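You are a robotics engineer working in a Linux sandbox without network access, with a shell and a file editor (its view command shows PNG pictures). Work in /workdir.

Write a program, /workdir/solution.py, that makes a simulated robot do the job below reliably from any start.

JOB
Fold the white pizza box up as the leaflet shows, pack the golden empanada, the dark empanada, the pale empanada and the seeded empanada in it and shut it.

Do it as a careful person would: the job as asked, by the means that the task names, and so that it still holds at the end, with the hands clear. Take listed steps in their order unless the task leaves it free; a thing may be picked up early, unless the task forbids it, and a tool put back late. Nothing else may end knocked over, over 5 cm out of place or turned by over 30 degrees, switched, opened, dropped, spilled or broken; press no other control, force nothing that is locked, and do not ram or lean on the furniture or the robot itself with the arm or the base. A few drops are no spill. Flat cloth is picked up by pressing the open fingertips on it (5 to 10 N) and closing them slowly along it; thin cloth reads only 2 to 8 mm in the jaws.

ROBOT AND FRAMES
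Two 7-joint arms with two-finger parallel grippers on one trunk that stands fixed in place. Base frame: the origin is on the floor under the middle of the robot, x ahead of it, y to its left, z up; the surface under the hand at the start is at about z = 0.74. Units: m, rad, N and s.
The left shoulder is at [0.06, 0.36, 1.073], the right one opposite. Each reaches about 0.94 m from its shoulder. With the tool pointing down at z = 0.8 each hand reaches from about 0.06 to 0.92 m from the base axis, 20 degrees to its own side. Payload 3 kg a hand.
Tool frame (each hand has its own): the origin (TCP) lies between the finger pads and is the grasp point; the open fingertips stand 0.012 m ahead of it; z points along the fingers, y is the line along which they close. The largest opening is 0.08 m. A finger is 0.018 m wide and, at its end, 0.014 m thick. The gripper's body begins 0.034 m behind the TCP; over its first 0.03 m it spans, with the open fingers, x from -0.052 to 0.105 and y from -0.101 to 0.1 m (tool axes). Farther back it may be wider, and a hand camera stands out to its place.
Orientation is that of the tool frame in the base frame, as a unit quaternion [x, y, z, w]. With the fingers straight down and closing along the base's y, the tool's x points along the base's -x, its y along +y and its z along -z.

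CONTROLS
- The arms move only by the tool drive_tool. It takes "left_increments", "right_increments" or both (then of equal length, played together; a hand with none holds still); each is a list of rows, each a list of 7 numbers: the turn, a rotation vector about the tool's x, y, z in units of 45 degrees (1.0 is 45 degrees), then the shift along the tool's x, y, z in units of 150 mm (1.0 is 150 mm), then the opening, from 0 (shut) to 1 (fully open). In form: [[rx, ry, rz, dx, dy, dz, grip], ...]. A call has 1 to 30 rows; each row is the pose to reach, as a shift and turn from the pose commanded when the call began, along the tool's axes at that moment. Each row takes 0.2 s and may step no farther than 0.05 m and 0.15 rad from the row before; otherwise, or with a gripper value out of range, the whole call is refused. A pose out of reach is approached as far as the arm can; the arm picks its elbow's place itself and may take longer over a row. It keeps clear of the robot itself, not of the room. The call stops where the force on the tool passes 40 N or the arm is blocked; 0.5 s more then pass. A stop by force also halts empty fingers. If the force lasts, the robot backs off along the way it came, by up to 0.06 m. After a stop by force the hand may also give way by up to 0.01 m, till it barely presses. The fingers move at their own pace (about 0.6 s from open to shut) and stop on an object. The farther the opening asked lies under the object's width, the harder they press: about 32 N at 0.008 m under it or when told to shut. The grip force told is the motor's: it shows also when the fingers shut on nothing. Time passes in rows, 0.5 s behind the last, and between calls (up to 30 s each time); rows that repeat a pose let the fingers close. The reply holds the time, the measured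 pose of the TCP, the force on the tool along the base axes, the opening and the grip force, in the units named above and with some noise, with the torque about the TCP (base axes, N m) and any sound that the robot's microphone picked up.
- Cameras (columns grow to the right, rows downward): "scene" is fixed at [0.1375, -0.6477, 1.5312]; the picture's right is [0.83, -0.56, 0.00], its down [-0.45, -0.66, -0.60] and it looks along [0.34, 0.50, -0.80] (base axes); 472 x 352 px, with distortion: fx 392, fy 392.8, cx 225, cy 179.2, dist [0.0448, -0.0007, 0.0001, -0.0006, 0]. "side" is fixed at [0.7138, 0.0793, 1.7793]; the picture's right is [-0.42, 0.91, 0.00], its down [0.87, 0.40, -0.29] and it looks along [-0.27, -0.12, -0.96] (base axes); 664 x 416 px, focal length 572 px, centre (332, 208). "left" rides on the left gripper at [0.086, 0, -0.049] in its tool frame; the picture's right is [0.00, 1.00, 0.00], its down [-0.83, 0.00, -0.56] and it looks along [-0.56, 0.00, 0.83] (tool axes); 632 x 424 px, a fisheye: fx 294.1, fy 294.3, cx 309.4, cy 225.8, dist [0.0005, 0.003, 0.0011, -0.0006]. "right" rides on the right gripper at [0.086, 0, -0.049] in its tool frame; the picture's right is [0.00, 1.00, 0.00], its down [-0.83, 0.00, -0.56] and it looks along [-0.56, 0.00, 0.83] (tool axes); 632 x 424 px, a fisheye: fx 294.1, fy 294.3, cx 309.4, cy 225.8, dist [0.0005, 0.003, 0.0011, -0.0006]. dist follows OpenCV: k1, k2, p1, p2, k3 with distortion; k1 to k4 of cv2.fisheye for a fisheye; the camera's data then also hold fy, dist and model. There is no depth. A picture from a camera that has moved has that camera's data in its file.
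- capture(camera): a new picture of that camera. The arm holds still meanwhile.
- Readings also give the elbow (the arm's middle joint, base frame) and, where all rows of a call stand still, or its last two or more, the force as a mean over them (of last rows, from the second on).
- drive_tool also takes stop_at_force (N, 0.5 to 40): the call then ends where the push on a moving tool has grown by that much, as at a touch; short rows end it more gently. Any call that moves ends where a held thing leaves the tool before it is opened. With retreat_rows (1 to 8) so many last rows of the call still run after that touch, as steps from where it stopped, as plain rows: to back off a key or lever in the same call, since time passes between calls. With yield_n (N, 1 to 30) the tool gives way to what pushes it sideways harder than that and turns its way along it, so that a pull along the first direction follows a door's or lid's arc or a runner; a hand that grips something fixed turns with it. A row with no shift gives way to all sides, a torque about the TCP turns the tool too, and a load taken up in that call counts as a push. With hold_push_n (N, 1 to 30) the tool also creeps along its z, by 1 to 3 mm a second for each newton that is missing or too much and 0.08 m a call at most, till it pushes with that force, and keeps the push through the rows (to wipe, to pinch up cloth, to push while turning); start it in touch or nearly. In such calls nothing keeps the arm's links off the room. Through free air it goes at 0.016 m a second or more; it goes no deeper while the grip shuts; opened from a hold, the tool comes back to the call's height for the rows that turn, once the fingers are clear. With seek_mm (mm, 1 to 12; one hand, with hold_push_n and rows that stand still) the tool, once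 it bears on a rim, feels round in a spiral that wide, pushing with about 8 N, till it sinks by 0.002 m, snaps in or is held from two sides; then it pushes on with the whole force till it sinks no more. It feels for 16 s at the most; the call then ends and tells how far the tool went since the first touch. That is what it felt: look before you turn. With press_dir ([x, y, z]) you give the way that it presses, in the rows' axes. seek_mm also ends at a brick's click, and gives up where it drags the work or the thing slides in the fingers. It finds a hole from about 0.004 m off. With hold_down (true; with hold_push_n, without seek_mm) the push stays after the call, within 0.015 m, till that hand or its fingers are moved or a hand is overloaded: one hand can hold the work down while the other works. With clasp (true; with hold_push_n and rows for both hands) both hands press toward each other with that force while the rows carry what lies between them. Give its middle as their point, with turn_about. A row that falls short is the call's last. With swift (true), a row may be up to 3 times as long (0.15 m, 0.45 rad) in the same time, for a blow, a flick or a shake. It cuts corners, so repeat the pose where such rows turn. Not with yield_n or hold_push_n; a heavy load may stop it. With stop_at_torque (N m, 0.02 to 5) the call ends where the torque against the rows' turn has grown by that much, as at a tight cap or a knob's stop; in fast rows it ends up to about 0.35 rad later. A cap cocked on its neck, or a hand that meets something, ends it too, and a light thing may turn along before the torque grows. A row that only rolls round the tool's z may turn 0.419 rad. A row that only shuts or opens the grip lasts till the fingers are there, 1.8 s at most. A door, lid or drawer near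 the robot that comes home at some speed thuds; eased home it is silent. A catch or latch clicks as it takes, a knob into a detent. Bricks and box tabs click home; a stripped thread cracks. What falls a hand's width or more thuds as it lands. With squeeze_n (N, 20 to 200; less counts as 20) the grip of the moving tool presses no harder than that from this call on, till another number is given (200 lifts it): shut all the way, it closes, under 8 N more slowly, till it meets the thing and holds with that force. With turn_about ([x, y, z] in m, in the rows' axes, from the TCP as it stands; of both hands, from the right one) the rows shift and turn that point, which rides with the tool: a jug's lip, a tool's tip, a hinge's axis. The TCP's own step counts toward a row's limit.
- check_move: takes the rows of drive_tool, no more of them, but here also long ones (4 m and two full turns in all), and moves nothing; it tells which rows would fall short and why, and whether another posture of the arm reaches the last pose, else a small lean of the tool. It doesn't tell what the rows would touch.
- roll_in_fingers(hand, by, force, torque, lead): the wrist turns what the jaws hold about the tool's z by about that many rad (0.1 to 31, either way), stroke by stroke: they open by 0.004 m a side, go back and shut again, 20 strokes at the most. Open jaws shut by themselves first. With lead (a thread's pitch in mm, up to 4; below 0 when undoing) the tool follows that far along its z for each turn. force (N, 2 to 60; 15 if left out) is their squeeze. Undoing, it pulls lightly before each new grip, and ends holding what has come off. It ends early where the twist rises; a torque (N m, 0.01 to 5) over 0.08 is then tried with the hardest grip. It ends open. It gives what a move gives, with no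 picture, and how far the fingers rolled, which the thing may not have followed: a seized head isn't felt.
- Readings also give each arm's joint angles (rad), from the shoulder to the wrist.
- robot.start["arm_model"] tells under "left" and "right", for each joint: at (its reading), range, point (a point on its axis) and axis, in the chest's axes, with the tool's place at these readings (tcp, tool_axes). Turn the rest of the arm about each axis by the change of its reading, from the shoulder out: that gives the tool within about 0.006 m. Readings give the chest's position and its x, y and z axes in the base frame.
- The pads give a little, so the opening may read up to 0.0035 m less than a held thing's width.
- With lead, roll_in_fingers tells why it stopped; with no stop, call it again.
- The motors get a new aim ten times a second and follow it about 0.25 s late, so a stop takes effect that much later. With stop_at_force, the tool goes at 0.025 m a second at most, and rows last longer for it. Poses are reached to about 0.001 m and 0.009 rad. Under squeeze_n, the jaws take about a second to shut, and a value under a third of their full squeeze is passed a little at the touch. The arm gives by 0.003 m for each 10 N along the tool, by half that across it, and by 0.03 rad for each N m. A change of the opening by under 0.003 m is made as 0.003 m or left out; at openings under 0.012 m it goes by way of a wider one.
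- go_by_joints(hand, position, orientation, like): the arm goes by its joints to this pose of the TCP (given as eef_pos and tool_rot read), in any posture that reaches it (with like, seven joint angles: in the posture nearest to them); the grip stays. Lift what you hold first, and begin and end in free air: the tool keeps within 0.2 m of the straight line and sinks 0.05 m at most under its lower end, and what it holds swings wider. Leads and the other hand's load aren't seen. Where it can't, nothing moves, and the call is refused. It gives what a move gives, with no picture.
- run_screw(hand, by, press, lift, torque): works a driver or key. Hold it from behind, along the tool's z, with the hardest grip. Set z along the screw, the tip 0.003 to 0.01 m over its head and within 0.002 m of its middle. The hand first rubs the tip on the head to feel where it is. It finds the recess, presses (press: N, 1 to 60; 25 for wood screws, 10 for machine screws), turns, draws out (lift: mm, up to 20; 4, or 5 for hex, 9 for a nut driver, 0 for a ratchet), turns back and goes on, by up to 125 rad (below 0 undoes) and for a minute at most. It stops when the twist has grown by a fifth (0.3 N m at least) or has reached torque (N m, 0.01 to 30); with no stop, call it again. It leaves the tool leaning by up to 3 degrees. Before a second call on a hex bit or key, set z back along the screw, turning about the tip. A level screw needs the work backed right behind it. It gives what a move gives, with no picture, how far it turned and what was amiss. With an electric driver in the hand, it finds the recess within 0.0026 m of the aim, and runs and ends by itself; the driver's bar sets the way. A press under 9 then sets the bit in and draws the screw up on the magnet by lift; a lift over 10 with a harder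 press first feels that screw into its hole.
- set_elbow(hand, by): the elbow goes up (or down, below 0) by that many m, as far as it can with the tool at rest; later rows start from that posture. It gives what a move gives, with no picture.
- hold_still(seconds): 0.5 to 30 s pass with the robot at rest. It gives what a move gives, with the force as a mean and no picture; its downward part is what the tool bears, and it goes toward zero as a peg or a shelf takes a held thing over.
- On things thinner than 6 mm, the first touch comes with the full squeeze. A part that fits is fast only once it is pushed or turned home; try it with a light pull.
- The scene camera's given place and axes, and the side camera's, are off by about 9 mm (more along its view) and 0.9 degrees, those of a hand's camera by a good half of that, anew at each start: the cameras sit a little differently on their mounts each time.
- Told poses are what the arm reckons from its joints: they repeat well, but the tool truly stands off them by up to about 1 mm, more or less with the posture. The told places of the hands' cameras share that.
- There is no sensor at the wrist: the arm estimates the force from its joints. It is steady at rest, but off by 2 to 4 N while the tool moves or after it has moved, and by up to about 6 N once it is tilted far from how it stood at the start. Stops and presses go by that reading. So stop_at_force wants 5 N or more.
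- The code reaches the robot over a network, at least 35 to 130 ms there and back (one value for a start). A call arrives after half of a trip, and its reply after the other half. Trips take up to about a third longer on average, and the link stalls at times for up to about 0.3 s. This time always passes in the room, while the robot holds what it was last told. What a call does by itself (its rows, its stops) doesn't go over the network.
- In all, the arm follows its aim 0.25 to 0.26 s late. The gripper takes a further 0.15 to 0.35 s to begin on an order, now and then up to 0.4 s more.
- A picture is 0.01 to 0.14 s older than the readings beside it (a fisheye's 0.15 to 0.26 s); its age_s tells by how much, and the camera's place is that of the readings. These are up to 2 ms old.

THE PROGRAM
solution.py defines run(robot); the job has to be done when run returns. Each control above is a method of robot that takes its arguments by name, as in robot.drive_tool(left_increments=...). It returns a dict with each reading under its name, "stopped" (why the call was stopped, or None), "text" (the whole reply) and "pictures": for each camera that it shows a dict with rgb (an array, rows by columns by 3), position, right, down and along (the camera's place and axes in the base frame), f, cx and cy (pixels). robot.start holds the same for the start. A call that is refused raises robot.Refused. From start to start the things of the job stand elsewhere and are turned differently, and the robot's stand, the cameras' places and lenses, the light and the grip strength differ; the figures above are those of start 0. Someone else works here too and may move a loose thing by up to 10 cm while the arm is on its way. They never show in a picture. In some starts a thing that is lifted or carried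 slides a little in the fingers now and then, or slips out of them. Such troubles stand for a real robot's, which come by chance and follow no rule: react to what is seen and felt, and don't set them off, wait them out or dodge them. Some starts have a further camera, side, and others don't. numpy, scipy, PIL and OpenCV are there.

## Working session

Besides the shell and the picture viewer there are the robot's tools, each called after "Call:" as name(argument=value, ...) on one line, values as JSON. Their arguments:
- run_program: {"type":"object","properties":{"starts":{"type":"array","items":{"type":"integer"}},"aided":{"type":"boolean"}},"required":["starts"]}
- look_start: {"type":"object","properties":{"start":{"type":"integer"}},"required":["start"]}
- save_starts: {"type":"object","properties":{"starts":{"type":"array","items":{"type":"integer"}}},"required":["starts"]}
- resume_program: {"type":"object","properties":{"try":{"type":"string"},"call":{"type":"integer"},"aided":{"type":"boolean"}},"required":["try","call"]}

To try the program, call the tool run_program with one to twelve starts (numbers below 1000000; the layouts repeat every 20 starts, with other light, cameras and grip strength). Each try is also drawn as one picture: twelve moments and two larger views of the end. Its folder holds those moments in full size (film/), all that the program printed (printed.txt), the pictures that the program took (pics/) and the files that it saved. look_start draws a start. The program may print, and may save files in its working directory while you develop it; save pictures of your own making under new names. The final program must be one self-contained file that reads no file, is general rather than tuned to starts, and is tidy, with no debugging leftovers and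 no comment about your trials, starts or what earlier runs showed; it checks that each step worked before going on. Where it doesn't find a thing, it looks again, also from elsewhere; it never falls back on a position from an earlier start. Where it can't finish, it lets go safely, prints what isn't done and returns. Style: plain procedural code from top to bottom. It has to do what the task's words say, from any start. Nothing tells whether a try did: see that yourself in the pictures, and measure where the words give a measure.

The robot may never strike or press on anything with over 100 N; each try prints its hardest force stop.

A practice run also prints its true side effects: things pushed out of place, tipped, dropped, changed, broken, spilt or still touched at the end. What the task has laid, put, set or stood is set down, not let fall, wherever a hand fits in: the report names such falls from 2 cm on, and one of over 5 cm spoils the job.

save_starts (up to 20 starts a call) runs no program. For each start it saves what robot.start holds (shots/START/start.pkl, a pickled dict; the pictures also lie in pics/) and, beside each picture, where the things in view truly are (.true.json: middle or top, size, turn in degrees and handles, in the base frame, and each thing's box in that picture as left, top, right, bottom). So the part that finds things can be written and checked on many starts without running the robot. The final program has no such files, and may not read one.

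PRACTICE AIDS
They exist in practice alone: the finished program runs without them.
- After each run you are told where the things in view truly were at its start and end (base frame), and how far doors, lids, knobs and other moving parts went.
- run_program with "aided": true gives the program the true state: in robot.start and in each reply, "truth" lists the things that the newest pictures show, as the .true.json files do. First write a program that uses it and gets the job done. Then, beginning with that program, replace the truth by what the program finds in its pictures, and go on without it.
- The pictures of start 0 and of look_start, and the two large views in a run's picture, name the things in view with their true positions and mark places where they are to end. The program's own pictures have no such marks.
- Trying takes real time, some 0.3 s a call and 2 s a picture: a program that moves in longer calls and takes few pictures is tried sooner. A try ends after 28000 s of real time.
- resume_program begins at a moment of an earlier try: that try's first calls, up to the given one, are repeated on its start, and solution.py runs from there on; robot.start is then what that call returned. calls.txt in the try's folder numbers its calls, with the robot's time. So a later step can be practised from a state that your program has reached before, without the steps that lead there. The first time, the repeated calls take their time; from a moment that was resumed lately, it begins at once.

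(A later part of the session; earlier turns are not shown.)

```bash
cd /workdir && for d in runs/074_start*; do echo == $d; grep -v -E "look \[|^\[|  emp |true \[|survey|heard: click, click" $d/log.txt | cut -c1-170; done; cat src/dev_hook.py
```

```text
== runs/074_start32
   !224 stopped in row 3 (left hand): the held thing left the tool ['action', 'g', 'fold_ear']
the finger finds no edge
   !412 left hand OOR: row 3 (row 3: the arm would meet the other arm; short by 0.023 m and 0.0 rad) ['work', 'attempt', 'let_go', 'rise']
   !541 right hand OOR: row 1 ['work', 'work', 'attempt', 'let_go', 'park']
== runs/074_start37
   !145 stopped in row 3 (left hand): the held thing left the tool ['action', 'g', 'fold_ear']
   !171 stopped in row 3 (right hand): the held thing left the tool ['action', 'g', 'fold_ear']
   !197 stopped in row 4 (left hand): the held thing left the tool ['action', 'g', 'fold_ear']
   !458 right hand OOR: row 1 ['work', 'work', 'attempt', 'let_go', 'park']
the box has moved
   !636 right hand OOR: row 1 ['work', 'work', 'attempt', 'let_go', 'park']
== runs/074_start43
   !140 stopped in row 4 (left hand): the held thing left the tool ['action', 'g', 'fold_ear']
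   !566 stopped in row 1 (left hand): the held thing left the tool ['g', 'pick', 'close_softly', 'grip']
the empanada has slipped out
the box has moved
   !680 right hand OOR: row 1 ['work', 'work', 'attempt', 'let_go', 'park']
== runs/074_start44
   !157 stopped in row 5 (left hand): the held thing left the tool ['action', 'g', 'fold_ear']
   !562 left hand OOR: row 3 (row 3: joint 1 at its end (1 is at the shoulder); short by 0.014 m and 0.122 rad) ['view_from', 'fly', 'reach']
   !564 left hand OOR: row 1 (row 1: joint 1 at its end (1 is at the shoulder); short by 0.013 m and 0.105 rad) ['view_from', 'fly', 'reach']
   !566 left hand OOR: row 1 (row 1: joint 1 at its end (1 is at the shoulder); short by 0.013 m and 0.105 rad) ['view_from', 'fly', 'reach']
   !595 left hand OOR: row 11 (row 11: joint 1 at its end (1 is at the shoulder); short by 0.005 m and 0.122 rad) ['view_from', 'fly', 'reach']
   !597 left hand OOR: row 1 (row 1: joint 1 at its end (1 is at the shoulder); short by 0.005 m and 0.122 rad) ['view_from', 'fly', 'reach']
   !599 left hand OOR: row 1 (row 1: joint 1 at its end (1 is at the shoulder); short by 0.004 m and 0.122 rad) ['view_from', 'fly', 'reach']
   !606 left hand OOR: row 1 ['run', 'run', 'do_job', 'pack', 'park']
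== runs/074_start49
   !458 right hand OOR: row 1 ['work', 'work', 'attempt', 'let_go', 'park']
   !577 stopped in row 2 (left hand): the force on the tool changed by as much as was asked; the commanded pose now lies on the row's line, as far along as th ['do_job', 
the box has moved
   !635 right hand OOR: row 1 ['work', 'work', 'attempt', 'let_go', 'park']
== runs/074_start50
   !141 stopped in row 4 (left hand): the held thing left the tool ['action', 'g', 'fold_ear']
the box has moved
== runs/074_start51
   !143 stopped in row 4 (left hand): the held thing left the tool ['action', 'g', 'fold_ear']
   !192 stopped in row 4 (left hand): the held thing left the tool ['action', 'g', 'fold_ear']
   !218 stopped in row 3 (right hand): the held thing left the tool ['action', 'g', 'fold_ear']
== runs/074_start52
   !70 left hand OOR: row 2 (row 2: the arm would meet the other arm; short by 0.011 m and 0.0 rad) ['bring_to', 'attempt', 'let_go', 'rise']
   !189 stopped in row 4 (right hand): the held thing left the tool ['action', 'g', 'fold_ear']
   !198 right hand OOR: row 1 ['work', 'work', 'attempt', 'let_go', 'park']
   !234 stopped in row 4 (left hand): the held thing left the tool ['action', 'g', 'fold_ear']
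   !533 right hand OOR: row 1 ['work', 'work', 'attempt', 'let_go', 'park']
== runs/074_start53
   !52 stopped in row 5 (left hand): the force on the tool passed its limit at 40 N (the readings are from after the stop) ['attempt', '<lambda>', 'g', 'slide']
the box does not slide
   !174 stopped in row 5 (left hand): the held thing left the tool ['action', 'g', 'fold_ear']
   !179 left hand OOR: row 1 ['work', 'work', 'attempt', 'let_go', 'park']
   !224 stopped in row 4 (left hand): the held thing left the tool ['action', 'g', 'fold_ear']
== runs/074_start54
   !166 stopped in row 3 (right hand): the held thing left the tool ['action', 'g', 'fold_ear']
   !192 stopped in row 3 (left hand): the held thing left the tool ['action', 'g', 'fold_ear']
   !218 stopped in row 2 (right hand): the held thing left the tool ['action', 'g', 'fold_ear']
the box has moved
== runs/074_start55
   !144 stopped in row 3 (left hand): the held thing left the tool ['action', 'g', 'fold_ear']
   !149 left hand OOR: row 1 ['work', 'work', 'attempt', 'let_go', 'park']
   !199 stopped in row 4 (left hand): the held thing left the tool ['action', 'g', 'fold_ear']
   !327 right hand OOR: row 1 ['work', 'bring_to', 'attempt', 'let_go', 'park']
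the empanada has moved
the box has moved
   !671 right hand OOR: row 1 ['work', 'work', 'attempt', 'let_go', 'park']
== runs/074_start56
   !123 stopped in row 4 (left hand): the held thing left the tool ['action', 'g', 'fold_ear']
   !172 stopped in row 4 (left hand): the held thing left the tool ['action', 'g', 'fold_ear']
   !198 stopped in row 3 (right hand): the held thing left the tool ['action', 'g', 'fold_ear']
the box has moved
   !634 right hand OOR: row 1 ['work', 'work', 'attempt', 'let_go', 'park']


# ================================================================ development only
import pickle, os, time, traceback
np.set_printoptions(precision=3, suppress=True, linewidth=200)
import builtins
QUIET = False
def print(*a, **k):
    if QUIET and 'file' not in k and not str(a[0]).startswith('Given up'):
        with open('log.txt', 'a') as f: builtins.print(*a, file=f)
    else: builtins.print(*a, **k)
CALLS = []; DATA = []; TRACE = (); ONLY = (); STOP_AT = 0
NAMES = {'right side': 'near wall', 'left side': 'far wall', 'front wall': 'front', 'wall top': 'top', 'inner wall': 'inner',
         'back wall': 'back', 'lid': 'lid', 'lid flap': 'flap', 'right lid wing': 'near wing', 'left lid wing': 'far wing',
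         'right front ear': 'near front ear', 'left front ear': 'far front ear', 'right back ear': 'near back ear', 'left back ear': 'far back ear'}
SHORT = dict(zip(NAMES.values(), 'nW fW F T I Bk Lid Fl nG fG nF fF nB fB'.split()))
def named(truth): return {t['name'].replace('white pizza box', '').strip() or 'box': t for t in truth or []}
def truebox(T):
    b = T['box']; a = np.radians(b['yaw']); c = np.array(b['centre'][:2])
    M = {'front wall': (0, -.0916), 'right side': (.1015, 0), 'left side': (-.1015, 0), 'back wall': (0, .0916)}
    A = np.array([(0, 0)] + [M[k] for k in M if k in T], float); Q = np.array([c] + [T[k]['pivot'][:2] for k in M if k in T]); A0 = A - A.mean(0); Q0 = Q - Q.mean(0)
    if len(A) >= 4: a = np.arctan2((A0[:, 0] * Q0[:, 1] - A0[:, 1] * Q0[:, 0]).sum(), (A0 * Q0).sum())
    c = Q.mean(0) - turn(Z, np.degrees(a))[:2, :2] @ A.mean(0)
    return np.r_[c, np.degrees(a) % 360]
def trueangles(T): return {NAMES[k]: T[k]['now'] for k in NAMES if k in T}
def fmt(A): return ' '.join(f'{SHORT[k]}{A[k]:.0f}' for k in SHORT if k in A and abs(A[k]) > 0.9)
def snap(hand):
    wait(0.5); r = S.robot.capture(camera=hand); view = take_in(hand, r['pictures'][hand])
    view.T = named(r.get('truth')); view.pic = r['pictures'][hand]
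    view.rec = dict(hand=hand, pic=view.pic, T=view.T, box=S.box.copy(), angles=dict(S.angles), call=S.robot.n, tag=traceback.extract_stack()[-2].name,
                    stack=[f.name for f in traceback.extract_stack()[-6:-1]], aim=dict(S.aim), mount=dict(getattr(S, 'mount', {})))
    DATA.append(view.rec); return view
class Counted:
    def __init__(s, robot): s.r = robot; s.n = 0; s.start = robot.start; s.Refused = robot.Refused
    def __getattr__(s, name):
        def call(**kw):
            s.n += 1; r = getattr(s.r, name)(**kw)
            extra = [l for l in r.get('text', '').split('\n') if not l.startswith(('time', 'left_', 'right_', 'chest', 'left joints', 'right joints', 'stops so far'))]
            if extra and name != 'capture': print(f'   !{s.n}', ' '.join(extra).replace('out of reach, approached as far as the arm can', 'OOR').replace('; the commanded pose is now the measured one', '')[:150], [f.name for f in traceback.extract_stack()[-6:-1] if f.name not in ('drive', 'move')])
            if TRACE and name != 'capture' and any(f.name in TRACE for f in traceback.extract_stack()):
                T = named(r.get('truth')); b = truebox(T) if 'box' in T else None
                hs = ' '.join(f"{h[0].upper()}{np.round(to_box(np.array(r[h + '_eef_pos']) + Rotation.from_quat(r[h + '_tool_rot']).as_matrix()[:, 2] * TIP) * 1000, 1)}f{np.round(np.array(r[h + '_ft_force']) @ box_axes()).astype(int)}w{r[h + '_width'] * 1000:.0f}" for h in HANDS)
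                A = trueangles(T); A = {k: v for k, v in A.items() if not ONLY or SHORT[k] in ONLY}
                print(f'  {s.n + S.offset}', fmt(A), '' if b is None else f'b{np.round(in_box(b)[:2] * 1000).astype(int)}{wrap(b[2] - S.box[2]):.0f}', hs.replace('  ', ' ').replace('[ ', '[').replace('  ', ' '))
            if name != 'capture':
                T = named(r.get('truth'))
                CALLS.append(dict(n=s.n + S.offset, name=name, r={k: v for k, v in r.items() if k not in ('pictures', 'truth', 'text')}, extra=extra, box=S.box.copy(), aim=dict(S.aim),
                                  stack=[f.name for f in traceback.extract_stack()[-9:-1]], T=T, kw=kw))
            if STOP_AT and s.n >= STOP_AT: raise SystemError('enough')
            return r
        return call
def dump():
    pickle.dump(DATA, open('data.pkl', 'wb')); pickle.dump(CALLS, open('calls.pkl', 'wb'))
def checkpoint():
    st = {k: v for k, v in vars(S).items() if k not in ('robot', 'reply', 'fit')}
    pickle.dump(st, open(f'state_{S.robot.n + S.offset}.pkl', 'wb'))
def logged(f):
    def g(*a, **k):
        print(f'[{S.robot.n + S.offset}] {f.__name__}', *[np.round(x, 3) if not isinstance(x, str) else x for x in a if not isinstance(x, SimpleNamespace) and np.size(x) < 5], *([a[0][-1]] if f.__name__ == 'slide' else []))
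        return f(*a, **k)
    return g
for _n in ('slide', 'fold_up', 'fold_ear', 'fold_front', 'lift_lid', 'raise_back', 'shut_lid', 'pick', 'put'): globals()[_n] = logged(globals()[_n])
_look = look
def look(*a):
    exp = S.box.copy(); n = len(DATA); view = _look(*a); T = view.T; d = in_box(exp); msg = ''
    if 'box' in T:
        e = in_box(truebox(T)); A = trueangles(T)
        msg = f"err {e[0]*1000:.1f} {e[1]*1000:.1f} {wrap(e[2]):.1f} " + ' '.join(f'{SHORT[k]}={A[k]:.0f}' for k in A if abs(A[k] - S.angles[k]) > 2.6)
    if len(DATA) > n + 1 + bool(a and a[0]): msg += f' PICS {len(DATA) - n}'
    print(f'  {S.robot.n + S.offset} look {np.round(S.box, 3)} exp {d[0]*1000:.0f} {d[1]*1000:.0f} {wrap(d[2]):.0f} sh{SH[-1]:.2f}', fmt(S.angles), msg); checkpoint(); return view
_measure = measure; SH = []
def measure(views, loose):
    views[0].rec.update(loose=loose, fast=S.fast, n=len(views)); SH.append(_measure(views, loose)); views[0].T = {**views[-1].T, **views[0].T}; return SH[-1]
_fe = find_empanadas
def find_empanadas(view, *a):
    F = _fe(view, *a); view.rec['emp'] = a
    if view.rec['stack'][-2] != 'pick' and view.rec['stack'][-1] != 'pick': print('      emp', ' '.join(f'{kind_of(f)[:4]}{f.score:.2f}' + (str(np.round(in_box(f.place) * [1000, 1000, 1]).astype(int)) if ground(f.place) == CARD else '') for f in F))
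    return F
_survey = survey
def survey():
    if RESUME:
        vars(S).update(pickle.load(open(RESUME, 'rb'))); S.angles = {k: S.angles.get(k, 0) for k in PANELS}; S.offset = int(RESUME.split('_')[-1][:-4]); return
    _survey(); print('survey', S.box, 'leaflet', S.leaflet, 'board', S.board, 'edge', S.table_edge)
    if 'box' in DATA[0]['T']: print('   true', truebox(DATA[0]['T']))
_run = run
def run(robot):
    S.offset = 0
    try: _run(Counted(robot))
    except SystemError: pass
    except Exception: traceback.print_exc(limit=-3, file=__import__('sys').stdout)
    finally: dump()
_work = work; SKIP = 0; STEP = [0]
def work(*a):
    STEP[0] += 1
    if STEP[0] > SKIP: _work(*a)
    if STEP[0] == LAST: raise SystemError('last step')
LAST = 0
```

```bash
cd /workdir && sed -n 545,1050p solution.py
```

```text
def stage(low, best, high, hands, borne, then=None):
    """Where the arms can do a step (x, y, yaw), how far the hands stick out, and what the table has to bear."""
    return SimpleNamespace(low=np.array(low), best=np.array(best), high=np.array(high), then=then,
                           hands=np.array(hands, float), borne=np.array([(*point, 0) for point in borne]))


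STAGES = {
    'near wall': stage((0.40, -0.30, 140), (0.49, -0.20, 152), (0.58, -0.10, 162),
                       [(0.19, 0, 0)], [(0.145, 0), (0.04, 0.12)], 'far wall'),
    'far wall': stage((0.40, -0.30, 140), (0.49, -0.20, 152), (0.58, -0.10, 162),
                      [(-0.19, 0, 0), (-0.275, -0.03, 0.047), (-0.275, 0.03, 0.047)], [(0.08, 0), (0.04, 0.2)]),
    'near ears': stage((0.49, -0.30, 176), (0.52, -0.23, 182), (0.56, -0.12, 190),
                       [(0, -0.24, 0.06)], [(0.1, -0.09), (0.1, 0.09)], 'far ears'),
    'far ears': stage((0.42, -0.29, 170), (0.50, -0.23, 180), (0.54, -0.12, 186),
                      [(x, s * y, 0.062) for x, y in ((-0.213, 0.08), (-0.225, 0.125)) for s in (-1, 1)] + [(0, -0.24, 0.06)],
                      [(0.1, -0.09), (0.1, 0.09)], 'front'),
    'front': stage((0.42, -0.37, 166), (0.49, -0.27, 180), (0.56, -0.15, 190),
                   [(0, -0.28, 0), (-0.03, -0.34, 0.04), (0.03, -0.34, 0.04)],
                   [(0.07, -0.09), (0.07, 0.09), (0, -0.2)]),
    'near wing': stage((0.48, -0.16, 140), (0.54, -0.07, 154), (0.61, 0.02, 164),
                       [(0.175, 0.215, 0), (0.185, 0.215, 0.03)], [(0.135, 0.215)], 'far wing'),
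    'far wing': stage((0.48, -0.16, 140), (0.54, -0.07, 154), (0.61, 0.02, 164),
                      [(-0.175, 0.215, 0), (-0.262, 0.185, 0.047), (-0.262, 0.245, 0.047)], [(0.07, 0.215)]),
    'lid': stage((0.44, -0.17, 178), (0.50, -0.08, 184), (0.56, 0.0, 192),
                 [(0, 0.48, 0), (-0.2, 0.26, 0.07), (0, -0.11, 0)],
                 [(0.1, -0.09), (0.1, 0.09), (0.04, 0.35)])}


def in_frame(points, place):
    return (points - [place[0], place[1], 0]) @ turn(Z, place[2])


def cramp(xs, ys, yaw, points, borne):
    """For each x and y of the box: how far its points lack room, and how far the borne ones lack the table."""
    origins = np.stack(np.meshgrid(xs, ys, [0], indexing='ij'), -1)
    points, borne = origins + points @ turn(Z, yaw).T, origins + borne @ turn(Z, yaw).T
    u, v, z = np.moveaxis(in_frame(points, S.leaflet), -1, 0)
    leaflet = np.maximum((z - u * LEAFLET_SLOPE) / np.hypot(1, LEAFLET_SLOPE), np.abs(v) - LEAFLET_WIDTH / 2)
    u, v, z = np.moveaxis(in_frame(points, S.board), -1, 0)
    board = np.maximum(np.maximum(np.abs(u) - BOARD[0, 0], np.abs(v) - BOARD[0, 1]), z - 0.035)
    stand = np.maximum(points[..., 0] - STAND_EDGE, z - 0.02)
    return sum(weight * np.maximum(wanted - room.min(-1), 0) for weight, wanted, room in (
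        (3, 0.016, leaflet), (2, 0.018, board), (1, 0.008, stand), (1, 0.015, borne[..., 0] - S.table_edge)))


def card_points():
    corners = [(NUMBER[name], corner) for name, panel in PANELS.items() for corner in panel.outline]
    return on_panels(folded(S.angles), *map(np.array, zip(*corners, *zip(EDGES.panels[::2], EDGES.middles[::2]))))


def place_for(name):
    """Where the box should lie for a step, and if it can be for the next one; None if it does as well where it is."""
    def lack(step, xs, ys, yaws):
        return np.dstack([cramp(xs, ys, yaw, np.vstack([card, step.hands]), step.borne) for yaw in yaws])

    step, card = STAGES[name], card_points()
    grid = [np.arange(low, high + 1e-6, pace) for low, high, pace in zip(step.low, step.high, (0.005, 0.01, 2))]
    places, lacks = np.stack(np.meshgrid(*grid, indexing='ij'), -1), lack(step, *grid)
    cost = 300 * lacks + (((places - step.best) / (step.high - step.low)) ** 2).sum(-1)
    best = np.argmin(cost + 30 * lack(STAGES[step.then], *grid) if step.then else cost)
    here, slack = np.array([*S.box[:2], S.box[2] % 360]), np.array([0.006, 0.01, 2.5])
    if (np.all((here > step.low - slack) & (here < step.high + slack))
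            and lack(step, *here[:, None]).item() < lacks.flat[best] + 0.014):
        return None
    return places.reshape(-1, 3)[best]


def way_to(goal):
    """Places from here to the goal that keep the card off the other things."""
    points, borne = card_points(), np.array([(0.0, 0, 0)])
    change = np.array([*(goal - S.box)[:2], wrap(goal[2] - S.box[2])])
    count = int(max(np.linalg.norm(change[:2]) / 0.03, abs(change[2]) / 7.5)) + 1
    detours = np.arange(-0.12, 0.121, 0.004)
    way, last = [S.box.copy()], np.zeros(2)
    for k in range(1, count):
        x, y, yaw = S.box + change * k / count
        cost = cramp(x + detours, y + detours, yaw, points, borne) + 0.5 * (detours[:, None] ** 2 + detours ** 2)
        cost += 1.5 * ((detours[:, None] - last[0]) ** 2 + (detours - last[1]) ** 2)
        last = detours[list(np.unravel_index(cost.argmin(), cost.shape))]
        way.append(np.array([x + last[0], y + last[1], yaw]))
    return np.array(way + [S.box + change])


# ---------------------------------------------------------------- looking

WORK_AREA = (0.3, -0.5), (0.75, 0.15)
LOOK_OVER = {'front': -0.03, 'near wing': 0.16, 'far wing': 0.16, 'flap': 0.24}
WALL_STANDS = [(wall, ear, ear) for wall in range(0, 115, 3) for ear in (0, -7, -14, -21)]
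FRONT_STANDS = [(front, *curl) for front in range(0, 93, 3)
                for curl in ((0, 0), (10, 10), (25, 25), (40, 45), (55, 60), (70, 80), (96, 63), (78, 101))]
LID_STANDS = [(back, 0) for back in range(0, 93, 2)] + [(back, lid) for back in range(34, 91, 4) for lid in range(2, 93, 3)]
SURVEY = {'right': (((0.44, -0.22), 0.42, 180, -22), ((0.45, -0.22), 0.42, 180, 0), ((0.46, -0.42), 0.33, 180, -22),
                    ((0.48, -0.22), 0.33, 270, -15), ((0.48, -0.18), 0.33, 100, -15), ((0.46, 0.02), 0.33, 180, -22)),
          'left': (((0.50, 0.22), 0.42, 180, -22), ((0.46, -0.10), 0.40, 180, -22),
                   ((0.48, -0.10), 0.33, 80, -15), ((0.44, -0.22), 0.33, 225, -10))}


def ceiling():
    """How high the fingertips have to be to pass over the box."""
    return max(0.12, card_points()[:, 2].max() + 0.075)


def view_from(hand, place, height, yaw=180, pitch=-22):
    with suppress(Trouble):
        fly(hand, viewpoint(place, height, yaw, pitch), ceiling())
    return snap(hand)


def survey():
    """Find the table's edge, the leaflet, the board and the flat blank, and measure on it how the cameras sit."""
    for _ in range(3):
        views = {}
        for hand, places in SURVEY.items():
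            park(other(hand), 0.26)
            views[hand] = [view_from(hand, *place) for place in places]
        park('left', 0.26)
        S.mount = {hand: np.zeros(6) for hand in HANDS}
        cut = EDGES.panels == EDGES.beyond
        _, S.box = max((search(view, EDGES.middles[cut] + Z * CARD / 2, EDGES.outs[cut], *WORK_AREA, range(0, 360, 2))
                        for view in (views['right'][0], views['left'][1])), key=lambda hit: hit[0])
        if fit_box(views['right'] + views['left'], (12, 8, 5, 3, 3), mounts=HANDS) > 0.8:
            break
    else:
        raise Trouble('the flat box is not to be found')
    S.table_edge = find_table_edge(views['right'][0])
    _, S.leaflet = max(map(find_leaflet, (views['right'][1], views['left'][1])), key=lambda hit: hit[0])
    _, S.board = max(map(find_board, views['left'][:2]), key=lambda hit: hit[0])


def choose_angles(views, names, choices, span):
    """Set these creases to the choice that the pictures bear out best."""
    def merit(choice):
        return sum((support(view, {**S.angles, **dict(zip(names, choice))}, span) - 0.4).sum() for view in views)

    S.angles.update(zip(names, max(choices, key=merit)))


def hanging_on(name):
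    """A panel and all that hang on it."""
    return [name] + [panel for child in PANELS if PANELS[child].parent == name for panel in hanging_on(child)] if name else []


def measure(views, loose):
    """Fit the box's place and creases to the pictures; the loose panel may stand anyhow. Returns the share that fits."""
    moving = hanging_on(loose)
    fit_box(views, (12, 8, 5), without=moving)
    if loose == 'back':
        moving = ['back', 'lid']
        choose_angles(views, moving, LID_STANDS, 5)
        choose_angles(views, moving, [(back, lid) for back in S.angles['back'] + np.arange(-4, 4.1)
                                      for lid in S.angles['lid'] + np.arange(-4, 4.1) if back + lid < 183], 2)
    else:
        if len(moving) > 1:
            choose_angles(views, moving, FRONT_STANDS if loose == 'front' else WALL_STANDS, 3)
        for name in moving:
            choose_angles(views, [name], np.arange(-30 if 'ear' in name else 0, 115, 1.5)[:, None], 1)
    return fit_box(views, (4, 3, 2), [name for name in PANELS if name in moving or S.angles[name] and name not in S.fast])


def seek_box(view, loose):
    """Search the whole picture for the box as it is folded now."""
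    seen = edges_seen(view, S.angles, hanging_on(loose))
    level = np.abs(seen.halves[:, 2]) < 0.002
    away = np.where(seen.outs[:, 2:] > 0.7, seen.points - to_box(view.position), seen.outs)
    outs = np.cross(seen.halves, Z)
    outs *= np.sign((outs * away).sum(1))[:, None]
    S.box = search(view, seen.points[level], outs[level], *WORK_AREA, S.box[2] + np.arange(-70, 71, 2))[1]


def look(loose=None, hand='right'):
    """Measure from above where the box lies and how its creases stand; if it is not where it should be, seek it."""
    for again in range(6):
        box, angles = S.box.copy(), dict(S.angles)
        over = to_base(Y * (LOOK_OVER.get(loose, 0.06) if hand == 'right' else 0))
        height, yaw = max(0.32 + 0.02 * again, ceiling() + 0.12), 90 + (S.box[2] + 90) % 180
        views = [view_from(hand, over, height, yaw)]
        if loose:
            views.append(view_from(hand, over + turn(Z, yaw) @ (0.14, -0.06, 0), height, yaw, -5))
        if measure(views, loose) > 0.7 - 0.02 * again:
            return views[0]
        S.box, S.angles = box, angles
        seek_box(view_from(hand, (0.48, -0.15), 0.5) if again % 2 else views[0], loose)
    raise Trouble('the box is not to be found')


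def check_box(hand):
    """See from close by that the box has not moved, unless a look from above has just found it there again."""
    box, views = S.box.copy(), [snap(hand)]
    if len(edges_seen(views[0], S.angles).points) < 20:
        views.append(snap(other(hand)))
    before = np.concatenate([support(view, S.angles, 3) for view in views]).mean()
    after = fit_box(views, (8, 5, 3))
    shift, S.box = np.linalg.norm((S.box - box)[:2]), box
    if (before < 0.45 or shift > 0.006 and after > before + 0.1) and np.linalg.norm(box[:2] - S.doubted) > 0.003:
        S.doubted = box[:2]
        raise Trouble('the box has moved')


def attempt(action, loose=None):
    """Try an action, take the hands away and see what has come of it."""
    try:
        action()
    except Trouble as trouble:
        print(trouble)
    let_go()
    look(loose)


def bring_to(stage):
    """Slide the box to where the arms can do that step."""
    for _ in range(9):
        goal = place_for(stage)
        if goal is None:
            return
        attempt(lambda: slide(way_to(goal)))
    raise Trouble(f'the box does not get to its place for the {stage}')


# ---------------------------------------------------------------- holding and sliding the box

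def hover(hand, point, rotation, contact=(0, 0, TIP), opening=0):
    fly(hand, on_box((point[0], point[1], max(point[2] + 0.02, 0.075)), rotation, contact, opening), ceiling())


def come_down(hand, point, rotation, contact=(0, 0, TIP)):
    move(hand, on_box(point, rotation, contact), stop_at_force=10)


def press(hand, point, rotation, contact, newtons):
    """Come down on the card and press on it with about that force."""
    come_down(hand, point + Z * 0.005, rotation, contact)
    free = force(hand)[2]
    move(hand, shifted(hand, -Z * (0.005 + 0.7 * newtons / STIFFNESS)), step=0.003)
    for _ in range(4):
        lack = newtons - (force(hand)[2] - free)
        if lack < max(0.15 * newtons, 1.5):
            return
        move(hand, shifted(hand, -Z * min(lack / STIFFNESS, 0.004)))
    raise Trouble(f'the {hand} hand feels no card under it')


def holding(hand, point, yaw, pitch, newtons, opening=0):
    """How a hand that leans out of the other's way holds the box down."""
    return SimpleNamespace(hand=hand, point=np.array(point), rotation=posture(yaw, pitch), newtons=newtons,
                           contact=np.array([HALF_FINGER * np.sign(pitch), 0, TIP]), opening=opening)


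def ease(hand):
    """Let a hand that holds the box down press less hard."""
    move(hand, shifted(hand, Z * np.clip((force(hand)[2] - 17) / STIFFNESS, 0, 0.004)))


def other(hand):
    return HANDS[hand == 'left']


def take_places(holder, point, rotation, contact=(0, 0, TIP), opening=0):
    """One hand holds the box down; the other waits over a point and sees that the box is where it was."""
    for hand in ('right', 'left'):
        if hand == holder.hand:
            hover(hand, holder.point, holder.rotation, holder.contact, holder.opening)
        else:
            hover(hand, point, rotation, contact, opening)
    press(holder.hand, holder.point, holder.rotation, holder.contact, holder.newtons)
    check_box(other(holder.hand))


def let_go():
    """Both hands come away from the box. The left one parks, and the right one too if its shoulder has wound up."""
    for hand in HANDS:
        width = S.reply[hand + '_width']
        if 0.002 < width and (width < 0.012 or S.aim[hand][2] < width - 0.0015):
            drive({hand: [(None, None, width + 0.016)]})
    for hand in sorted(HANDS, key=lambda hand: -tool(hand)[0][2]):
        rise(hand, ceiling())
    park('left', ceiling())
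    first, _, third = S.reply['right_joint angles'][:3]
    if abs(first - third) > 2:
        park('right', ceiling())


def take_wall(way):
    """Grip the near wall: with the right hand, unless that would come too close to its shoulder. Returns the hand."""
    crease, lean = PANELS['near wall'].crease, turn(Y, 90 - S.angles['near wall'])
    room = min(np.linalg.norm(place[:2] + (turn(Z, place[2]) @ crease)[:2] - SHOULDER['right']) for place in way)
    hand, yaw = ('right', 90) if room > 0.32 else ('left', -90)
    if hand == 'left':
        park('right', ceiling())
    handle = crease + lean @ Z * 0.032, lean @ posture(yaw)
    hover(hand, *handle, opening=0.04)
    check_box(hand)
    come_down(hand, *handle)
    grip(hand, 0)
    if S.reply[hand + '_width'] < 0.0015:
        raise Trouble('the fingers missed the wall')
    move(hand, shifted(hand, Z * 0.001))
    return hand


def slide(way):
    """Slide the box along a way, or its first part: by a wall if one stands, else with both hands pressed on it."""
    way = way[np.abs(way[:, 2] - way[0, 2]) < 55]
    if S.angles['near wall'] > 60:
        hands = [take_wall(way)]
    else:
        hands, twist = HANDS, 180 - (way[0, 2] + way[-1, 2]) / 2
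        left, right = (turn(Z, twist) @ (s * 0.045, -s * 0.118, CARD) for s in (1, -1))
        take_places(holding('left', left, twist, 0, 6), right, posture(twist))
        press('right', right, posture(twist), Z * TIP, 6)
    grips = {hand: (to_box(S.aim[hand][0]), box_axes().T @ S.aim[hand][1]) for hand in hands}
    paths = {hand: [] for hand in hands}
    for S.box in way[1:]:
        for hand in hands:
            paths[hand].append(on_box(*grips[hand], contact=(0, 0, 0)))
    if drive(paths, step=0.003 if hands == HANDS else 0.012):
        raise Trouble('the box does not slide')


# ---------------------------------------------------------------- folding

FOLDS = {
    'near wall': (0, -90, holding('right', (-0.055, 0, CARD), 0, -40, 26)),
    'far wall': (0, 90, holding('left', (0.038, 0, CARD), 0, 20, 26)),
    'near wing': (0.215, -90, holding('right', (-0.05, 0.215, CARD), 0, -40, 26)),
    'far wing': (0.215, 90, holding('left', (0.038, 0.215, CARD), 0, 20, 26)),
    'flap': (0, 0, holding('left', (0, 0.185, CARD), -90, 22, 26))}
FRONT_HOME = {'front': 90, 'top': 81, 'inner': 98, 'near wall': 90, 'far wall': 90, 'near front ear': 90, 'far front ear': 90}


def lift_edge(hand, crease, out, length, rotation, contact, newtons, angle):
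    """Press a finger's back against the edge of a lying panel, slide it down to the table, and take the edge up
    along its arc. Returns the crease as felt."""
    def spot(beyond, height):
        return on_box(crease + out * (length + beyond) + Z * height, rotation, contact)

    rotation = rotation @ turn(X, 2 * np.sign(contact[1]))
    press(hand, crease + out * (length - 0.012) + Z * CARD, rotation, contact, 8)
    top = tool_point(hand, contact)[2]
    move(hand, spot(-0.012, top + 0.004), spot(0.006, top + 0.004), spot(0.006, top - 0.002), step=0.006)
    for _ in range(3):
        miss = top - 0.002 - tool_point(hand, contact)[2]
        if abs(miss) < 0.0003:
            break
        move(hand, shifted(hand, Z * miss))
    free = force(hand) @ out
    if drive({hand: [shifted(hand, -out * 0.012)], other(hand): [shifted(other(hand), out * 0.003)]}, step=0.004):
        raise Trouble('the finger is stopped short of the edge')
    for _ in range(4):
        push = force(hand) @ out - free
        if push > newtons - 1.5:
            break
        move(hand, shifted(hand, -out * min(0.004, (newtons - push) / 1200)))
    else:
        raise Trouble('the finger finds no edge')
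    felt = tool_point(hand, contact) * [1, 1, 0] - out * length
    radius = length - (to_box(tool(hand)[0]) - to_box(S.aim[hand][0])) @ out
    arc = [shifted(hand, radius * (out * (np.cos(a) - 1) + Z * np.sin(a))) for a in np.radians(np.arange(0, angle + 1, 5))]
    move(hand, shifted(hand, Z * (top - CARD - tool_point(hand, contact)[2] - push / STIFFNESS)), step=0.003)
    move(hand, *arc)
    return felt


def fold_up(name, angle):
    """Fold a wall, a wing or the flap over to that angle and hold it there, so that it springs back upright."""
    place, yaw, holder = FOLDS[name]
    hand, panel, rotation, rest = other(holder.hand), PANELS[name], posture(yaw), S.angles[name]
    out, crease = panel.out, panel.crease * [1, 1, 0] + Y * place
    length = ((panel.outline - panel.crease) @ out).max()
    back = np.array([0, FINGER, TIP])

    def on_face(degrees, opening=None):
        """The fingertip on the panel's outer face. Past upright the fingers open, which keeps the hands apart."""
        radius, (sine, cosine) = length - 0.011, (np.sin(np.radians(degrees)), np.cos(np.radians(degrees)))
        opening = opening or min(OPEN, max(0, -2.4 * radius * cosine))
        point = crease + out * (radius * cosine + CARD / 2 * sine) + Z * (radius * sine + CARD / 2 * (1 - cosine))
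        return on_box(point, rotation, back + Y * opening / 2, opening)

    def on_edge(degrees, beyond):
        sine, cosine = np.sin(np.radians(degrees)), np.cos(np.radians(degrees))
        return crease + out * (length * cosine + beyond) + Z * max(length * sine - 0.008, 0.002)

    if rest < 6:
        take_places(holder, crease + out * (length - 0.012), rotation, back)
        crease = lift_edge(hand, crease, out, length, rotation, back, 12, 65)
    else:
        take_places(holder, on_edge(min(rest, 90), 0.012), rotation, back)
        come_down(hand, on_edge(min(rest, 90), 0.012), rotation, back)
        move(hand, *(on_box(on_edge(degrees, -0.002), rotation, back) for degrees in np.arange(min(rest, 65), 66, 5)))
    move(hand, *map(on_face, np.repeat((85, *np.linspace(99, angle, 7)), 2)), step=0.006)
    wait(8)
    move(hand, *(on_face(degrees, S.aim[hand][2]) for degrees in np.arange(angle - 10, 0.6 * angle - 18, -10)))
    S.angles[name] = SPRING_BACK * angle


def fold_ear(name, angle):
    """Take an ear by its faces and turn it about its crease; hold it there, so that it springs back square."""
    side, end, _ = name.split()
    s, e = SIDES[side], ENDS[end]
    holder = (holding('right', (0, 0.135, CARD), -90, -40, 20, OPEN) if end == 'front' else
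              holding('left', (0, -0.135, CARD), -90, 25, 20, OPEN))
    hand, rest = other(holder.hand), S.angles[name]
    yaw = -90 if end == 'front' or side == 'near' else 90

    def on_ear(degrees):
        """The pads on the ear. As it turns they lean its wall inward, which the turning would else drag out."""
        lean = turn(Y, s * (90 - np.interp(degrees, (rest + 10, 90, 140), (S.angles[side + ' wall'], 92, 97))))
        swing = lean @ turn(Z, s * e * degrees)
        crease = PANELS[side + ' wall'].crease + Y * e * 0.088 + lean @ Z * 0.027
        return crease + swing @ Y * e * 0.044, swing @ posture(yaw)

    take_places(holder, *on_ear(rest), opening=0.04)
    come_down(hand, *on_ear(rest))
    grip(hand, 0.005)
    move(hand, *(on_box(*on_ear(degrees)) for degrees in np.linspace(rest, angle, 24)[1:]))
    wait(8)
    S.angles[name] = SPRING_BACK * angle
    move(hand, *(on_box(*on_ear(degrees)) for degrees in np.linspace(angle, 0.6 * angle - 5, 10)[1:]))
    grip(hand, 0.02)


def over_front(y, z, roll, opening, touch):
    """The left hand across the front wall, with its inner finger's back or pad, or its outer finger's pad, at a point."""
    offset = {'back': -opening / 2 - FINGER, 'pad': -opening / 2, 'outer pad': opening / 2}[touch]
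    return on_box((0, y, z), posture(0, 0, roll), (0, offset, TIP), opening)


def raise_front():
    """Stand the front wall up by its free end, and bend its top and the inner wall over."""
    crease, length, back = PANELS['front'].crease * [1, 1, 0], 0.106, np.array([0, -FINGER, TIP])
    if S.angles['front'] < 12:
        crease = lift_edge('left', crease, -Y, length, posture(), back, 8, 70)
        wait(3)
        move('left', *(on_box(crease + (length + 0.004) * turn(X, -degrees) @ -Y + Z * 0.0015, posture(), back)
                       for degrees in (60, 50)))
        move('left', shifted('left', Z * 0.04))
    ease('right')
    arc = []
    for degrees in (27, 35, 45, 55, 65, 75, 82, 88, 91):
        sine, cosine, overlap = np.sin(np.radians(degrees)), np.cos(np.radians(degrees)), 0.017 - degrees * 8e-5
        arc.append(over_front(-0.0916 - length * cosine - CARD / 2 * sine - overlap * 0.17 * (degrees < 80),
                              CARD / 2 + length * sine - overlap, 10, 0.045, 'back'))
    reach('left', over_front(-0.205, 0.13, 10, 0.045, 'back'))
    move('left', over_front(-0.2, 0.035, 10, 0.045, 'back'), stop_at_force=10)
    move('left', *arc, step=0.008)
    wait(6)
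    for pose in ((-0.087, 0.095, 20), (-0.076, 0.092, 30), (-0.068, 0.085, 35)):
        move('left', over_front(*pose, 0.045, 'back'), step=0.008)
    for pose in ((-0.077, 0.071, 35), (-0.076, 0.064, 30), (-0.075, 0.057, 20)):
        move('left', over_front(*pose, 0.045, 'pad'), step=0.008)


def push_front_up():
    """Stand the front wall up again where its top and the inner wall are bent over already."""
    def on_wall(degrees, beyond=0):
        return over_front(*(PANELS['front'].crease + turn(X, -degrees) @ (0, -0.04, -CARD / 2) - Y * beyond)[1:],
                          35, 0.045, 'outer pad')

    rest = S.angles['front'] - 5
    reach('left', (on_wall(rest, 0.012)[0] + Z * 0.1, *on_wall(rest)[1:]))
    move('left', on_wall(rest, 0.012), stop_at_force=10)
    move('left', *map(on_wall, np.linspace(rest, 88, 6)), step=0.008)
    move('left', over_front(-0.094, 0.036, 20, 0.03, 'outer pad'), step=0.008)


def fold_front():
    """Raise the front wall, roll its top and the inner wall over the ears, and rock the tabs into their slots."""
    holder = holding('right', (0, 0.086, CARD), -90, -50, 24 if S.angles['front'] < 12 else 16, 0.032)
    take_places(holder, np.array((0, -0.1856, 0)), posture(), (0, -FINGER, TIP))
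    if S.angles['front'] < 84:
        push_front_up() if S.angles['top'] + S.angles['inner'] > 75 else raise_front()
        S.angles.update(front=50, top=50, inner=60)
        for pose in ((-0.074, 0.05, 10, 0.036), (-0.073, 0.04, 0, 0.03), (-0.073, 0.028, 0, 0.03), (-0.073, 0.016, 0, 0.024)):
            move('left', over_front(*pose, 'pad'), step=0.008)
    else:
        reach('left', over_front(-0.103, 0.08, 0, 0.03, 'outer pad'))
        move('left', over_front(-0.103, 0.016, 0, 0.03, 'outer pad'), stop_at_force=10)
    move('right', shifted('right', Z * 0.014), shifted('right', (0, 0.035, 0.014)))
    press('right', holder.point + Y * 0.035, holder.rotation, holder.contact, 12)
    move('left', over_front(-0.094, 0.015, 0, 0.016, 'outer pad'), step=0.008)
    closed = 0
    for _ in range(9):
        for roll in (6, 0, -4, -8, 0):
            move('left', (*over_front(-0.0933, 0.0155, roll, S.reply['left_width'], 'outer pad')[:2], 0), step=0.004)
        closed += S.reply['left_width'] < 0.0102
        if S.clicks >= 2 or closed > 2:
            break
    if not closed and S.clicks < 2:
        raise Trouble('the inner wall does not go home')
    move('left', over_front(-0.103, 0.017, 0, 0.03, 'outer pad'))
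    S.angles.update(FRONT_HOME)
    for place, newtons in ((0, 12), (0.055, 22), (-0.055, 22), (0, 30)):
        rise('left', 0.07)
        reach('left', on_box((place, -0.088, 0.07), posture(), opening=0))
        press('left', np.array((place, -0.088, WALL_TOP)), posture(), Z * TIP, newtons)
        wait(1)
        if S.clicks >= 2:
            return


# ---------------------------------------------------------------- the lid

def lift_lid():
    """Take the lid by a wing and lift it, so that it stays far enough off the table for a finger."""
    def on_wing(degrees):
        return PANELS['back'].crease + turn(X, degrees) @ (-0.097, 0.168, 0.034), posture(90, -0.45 * degrees), (0, 0, 0)
```

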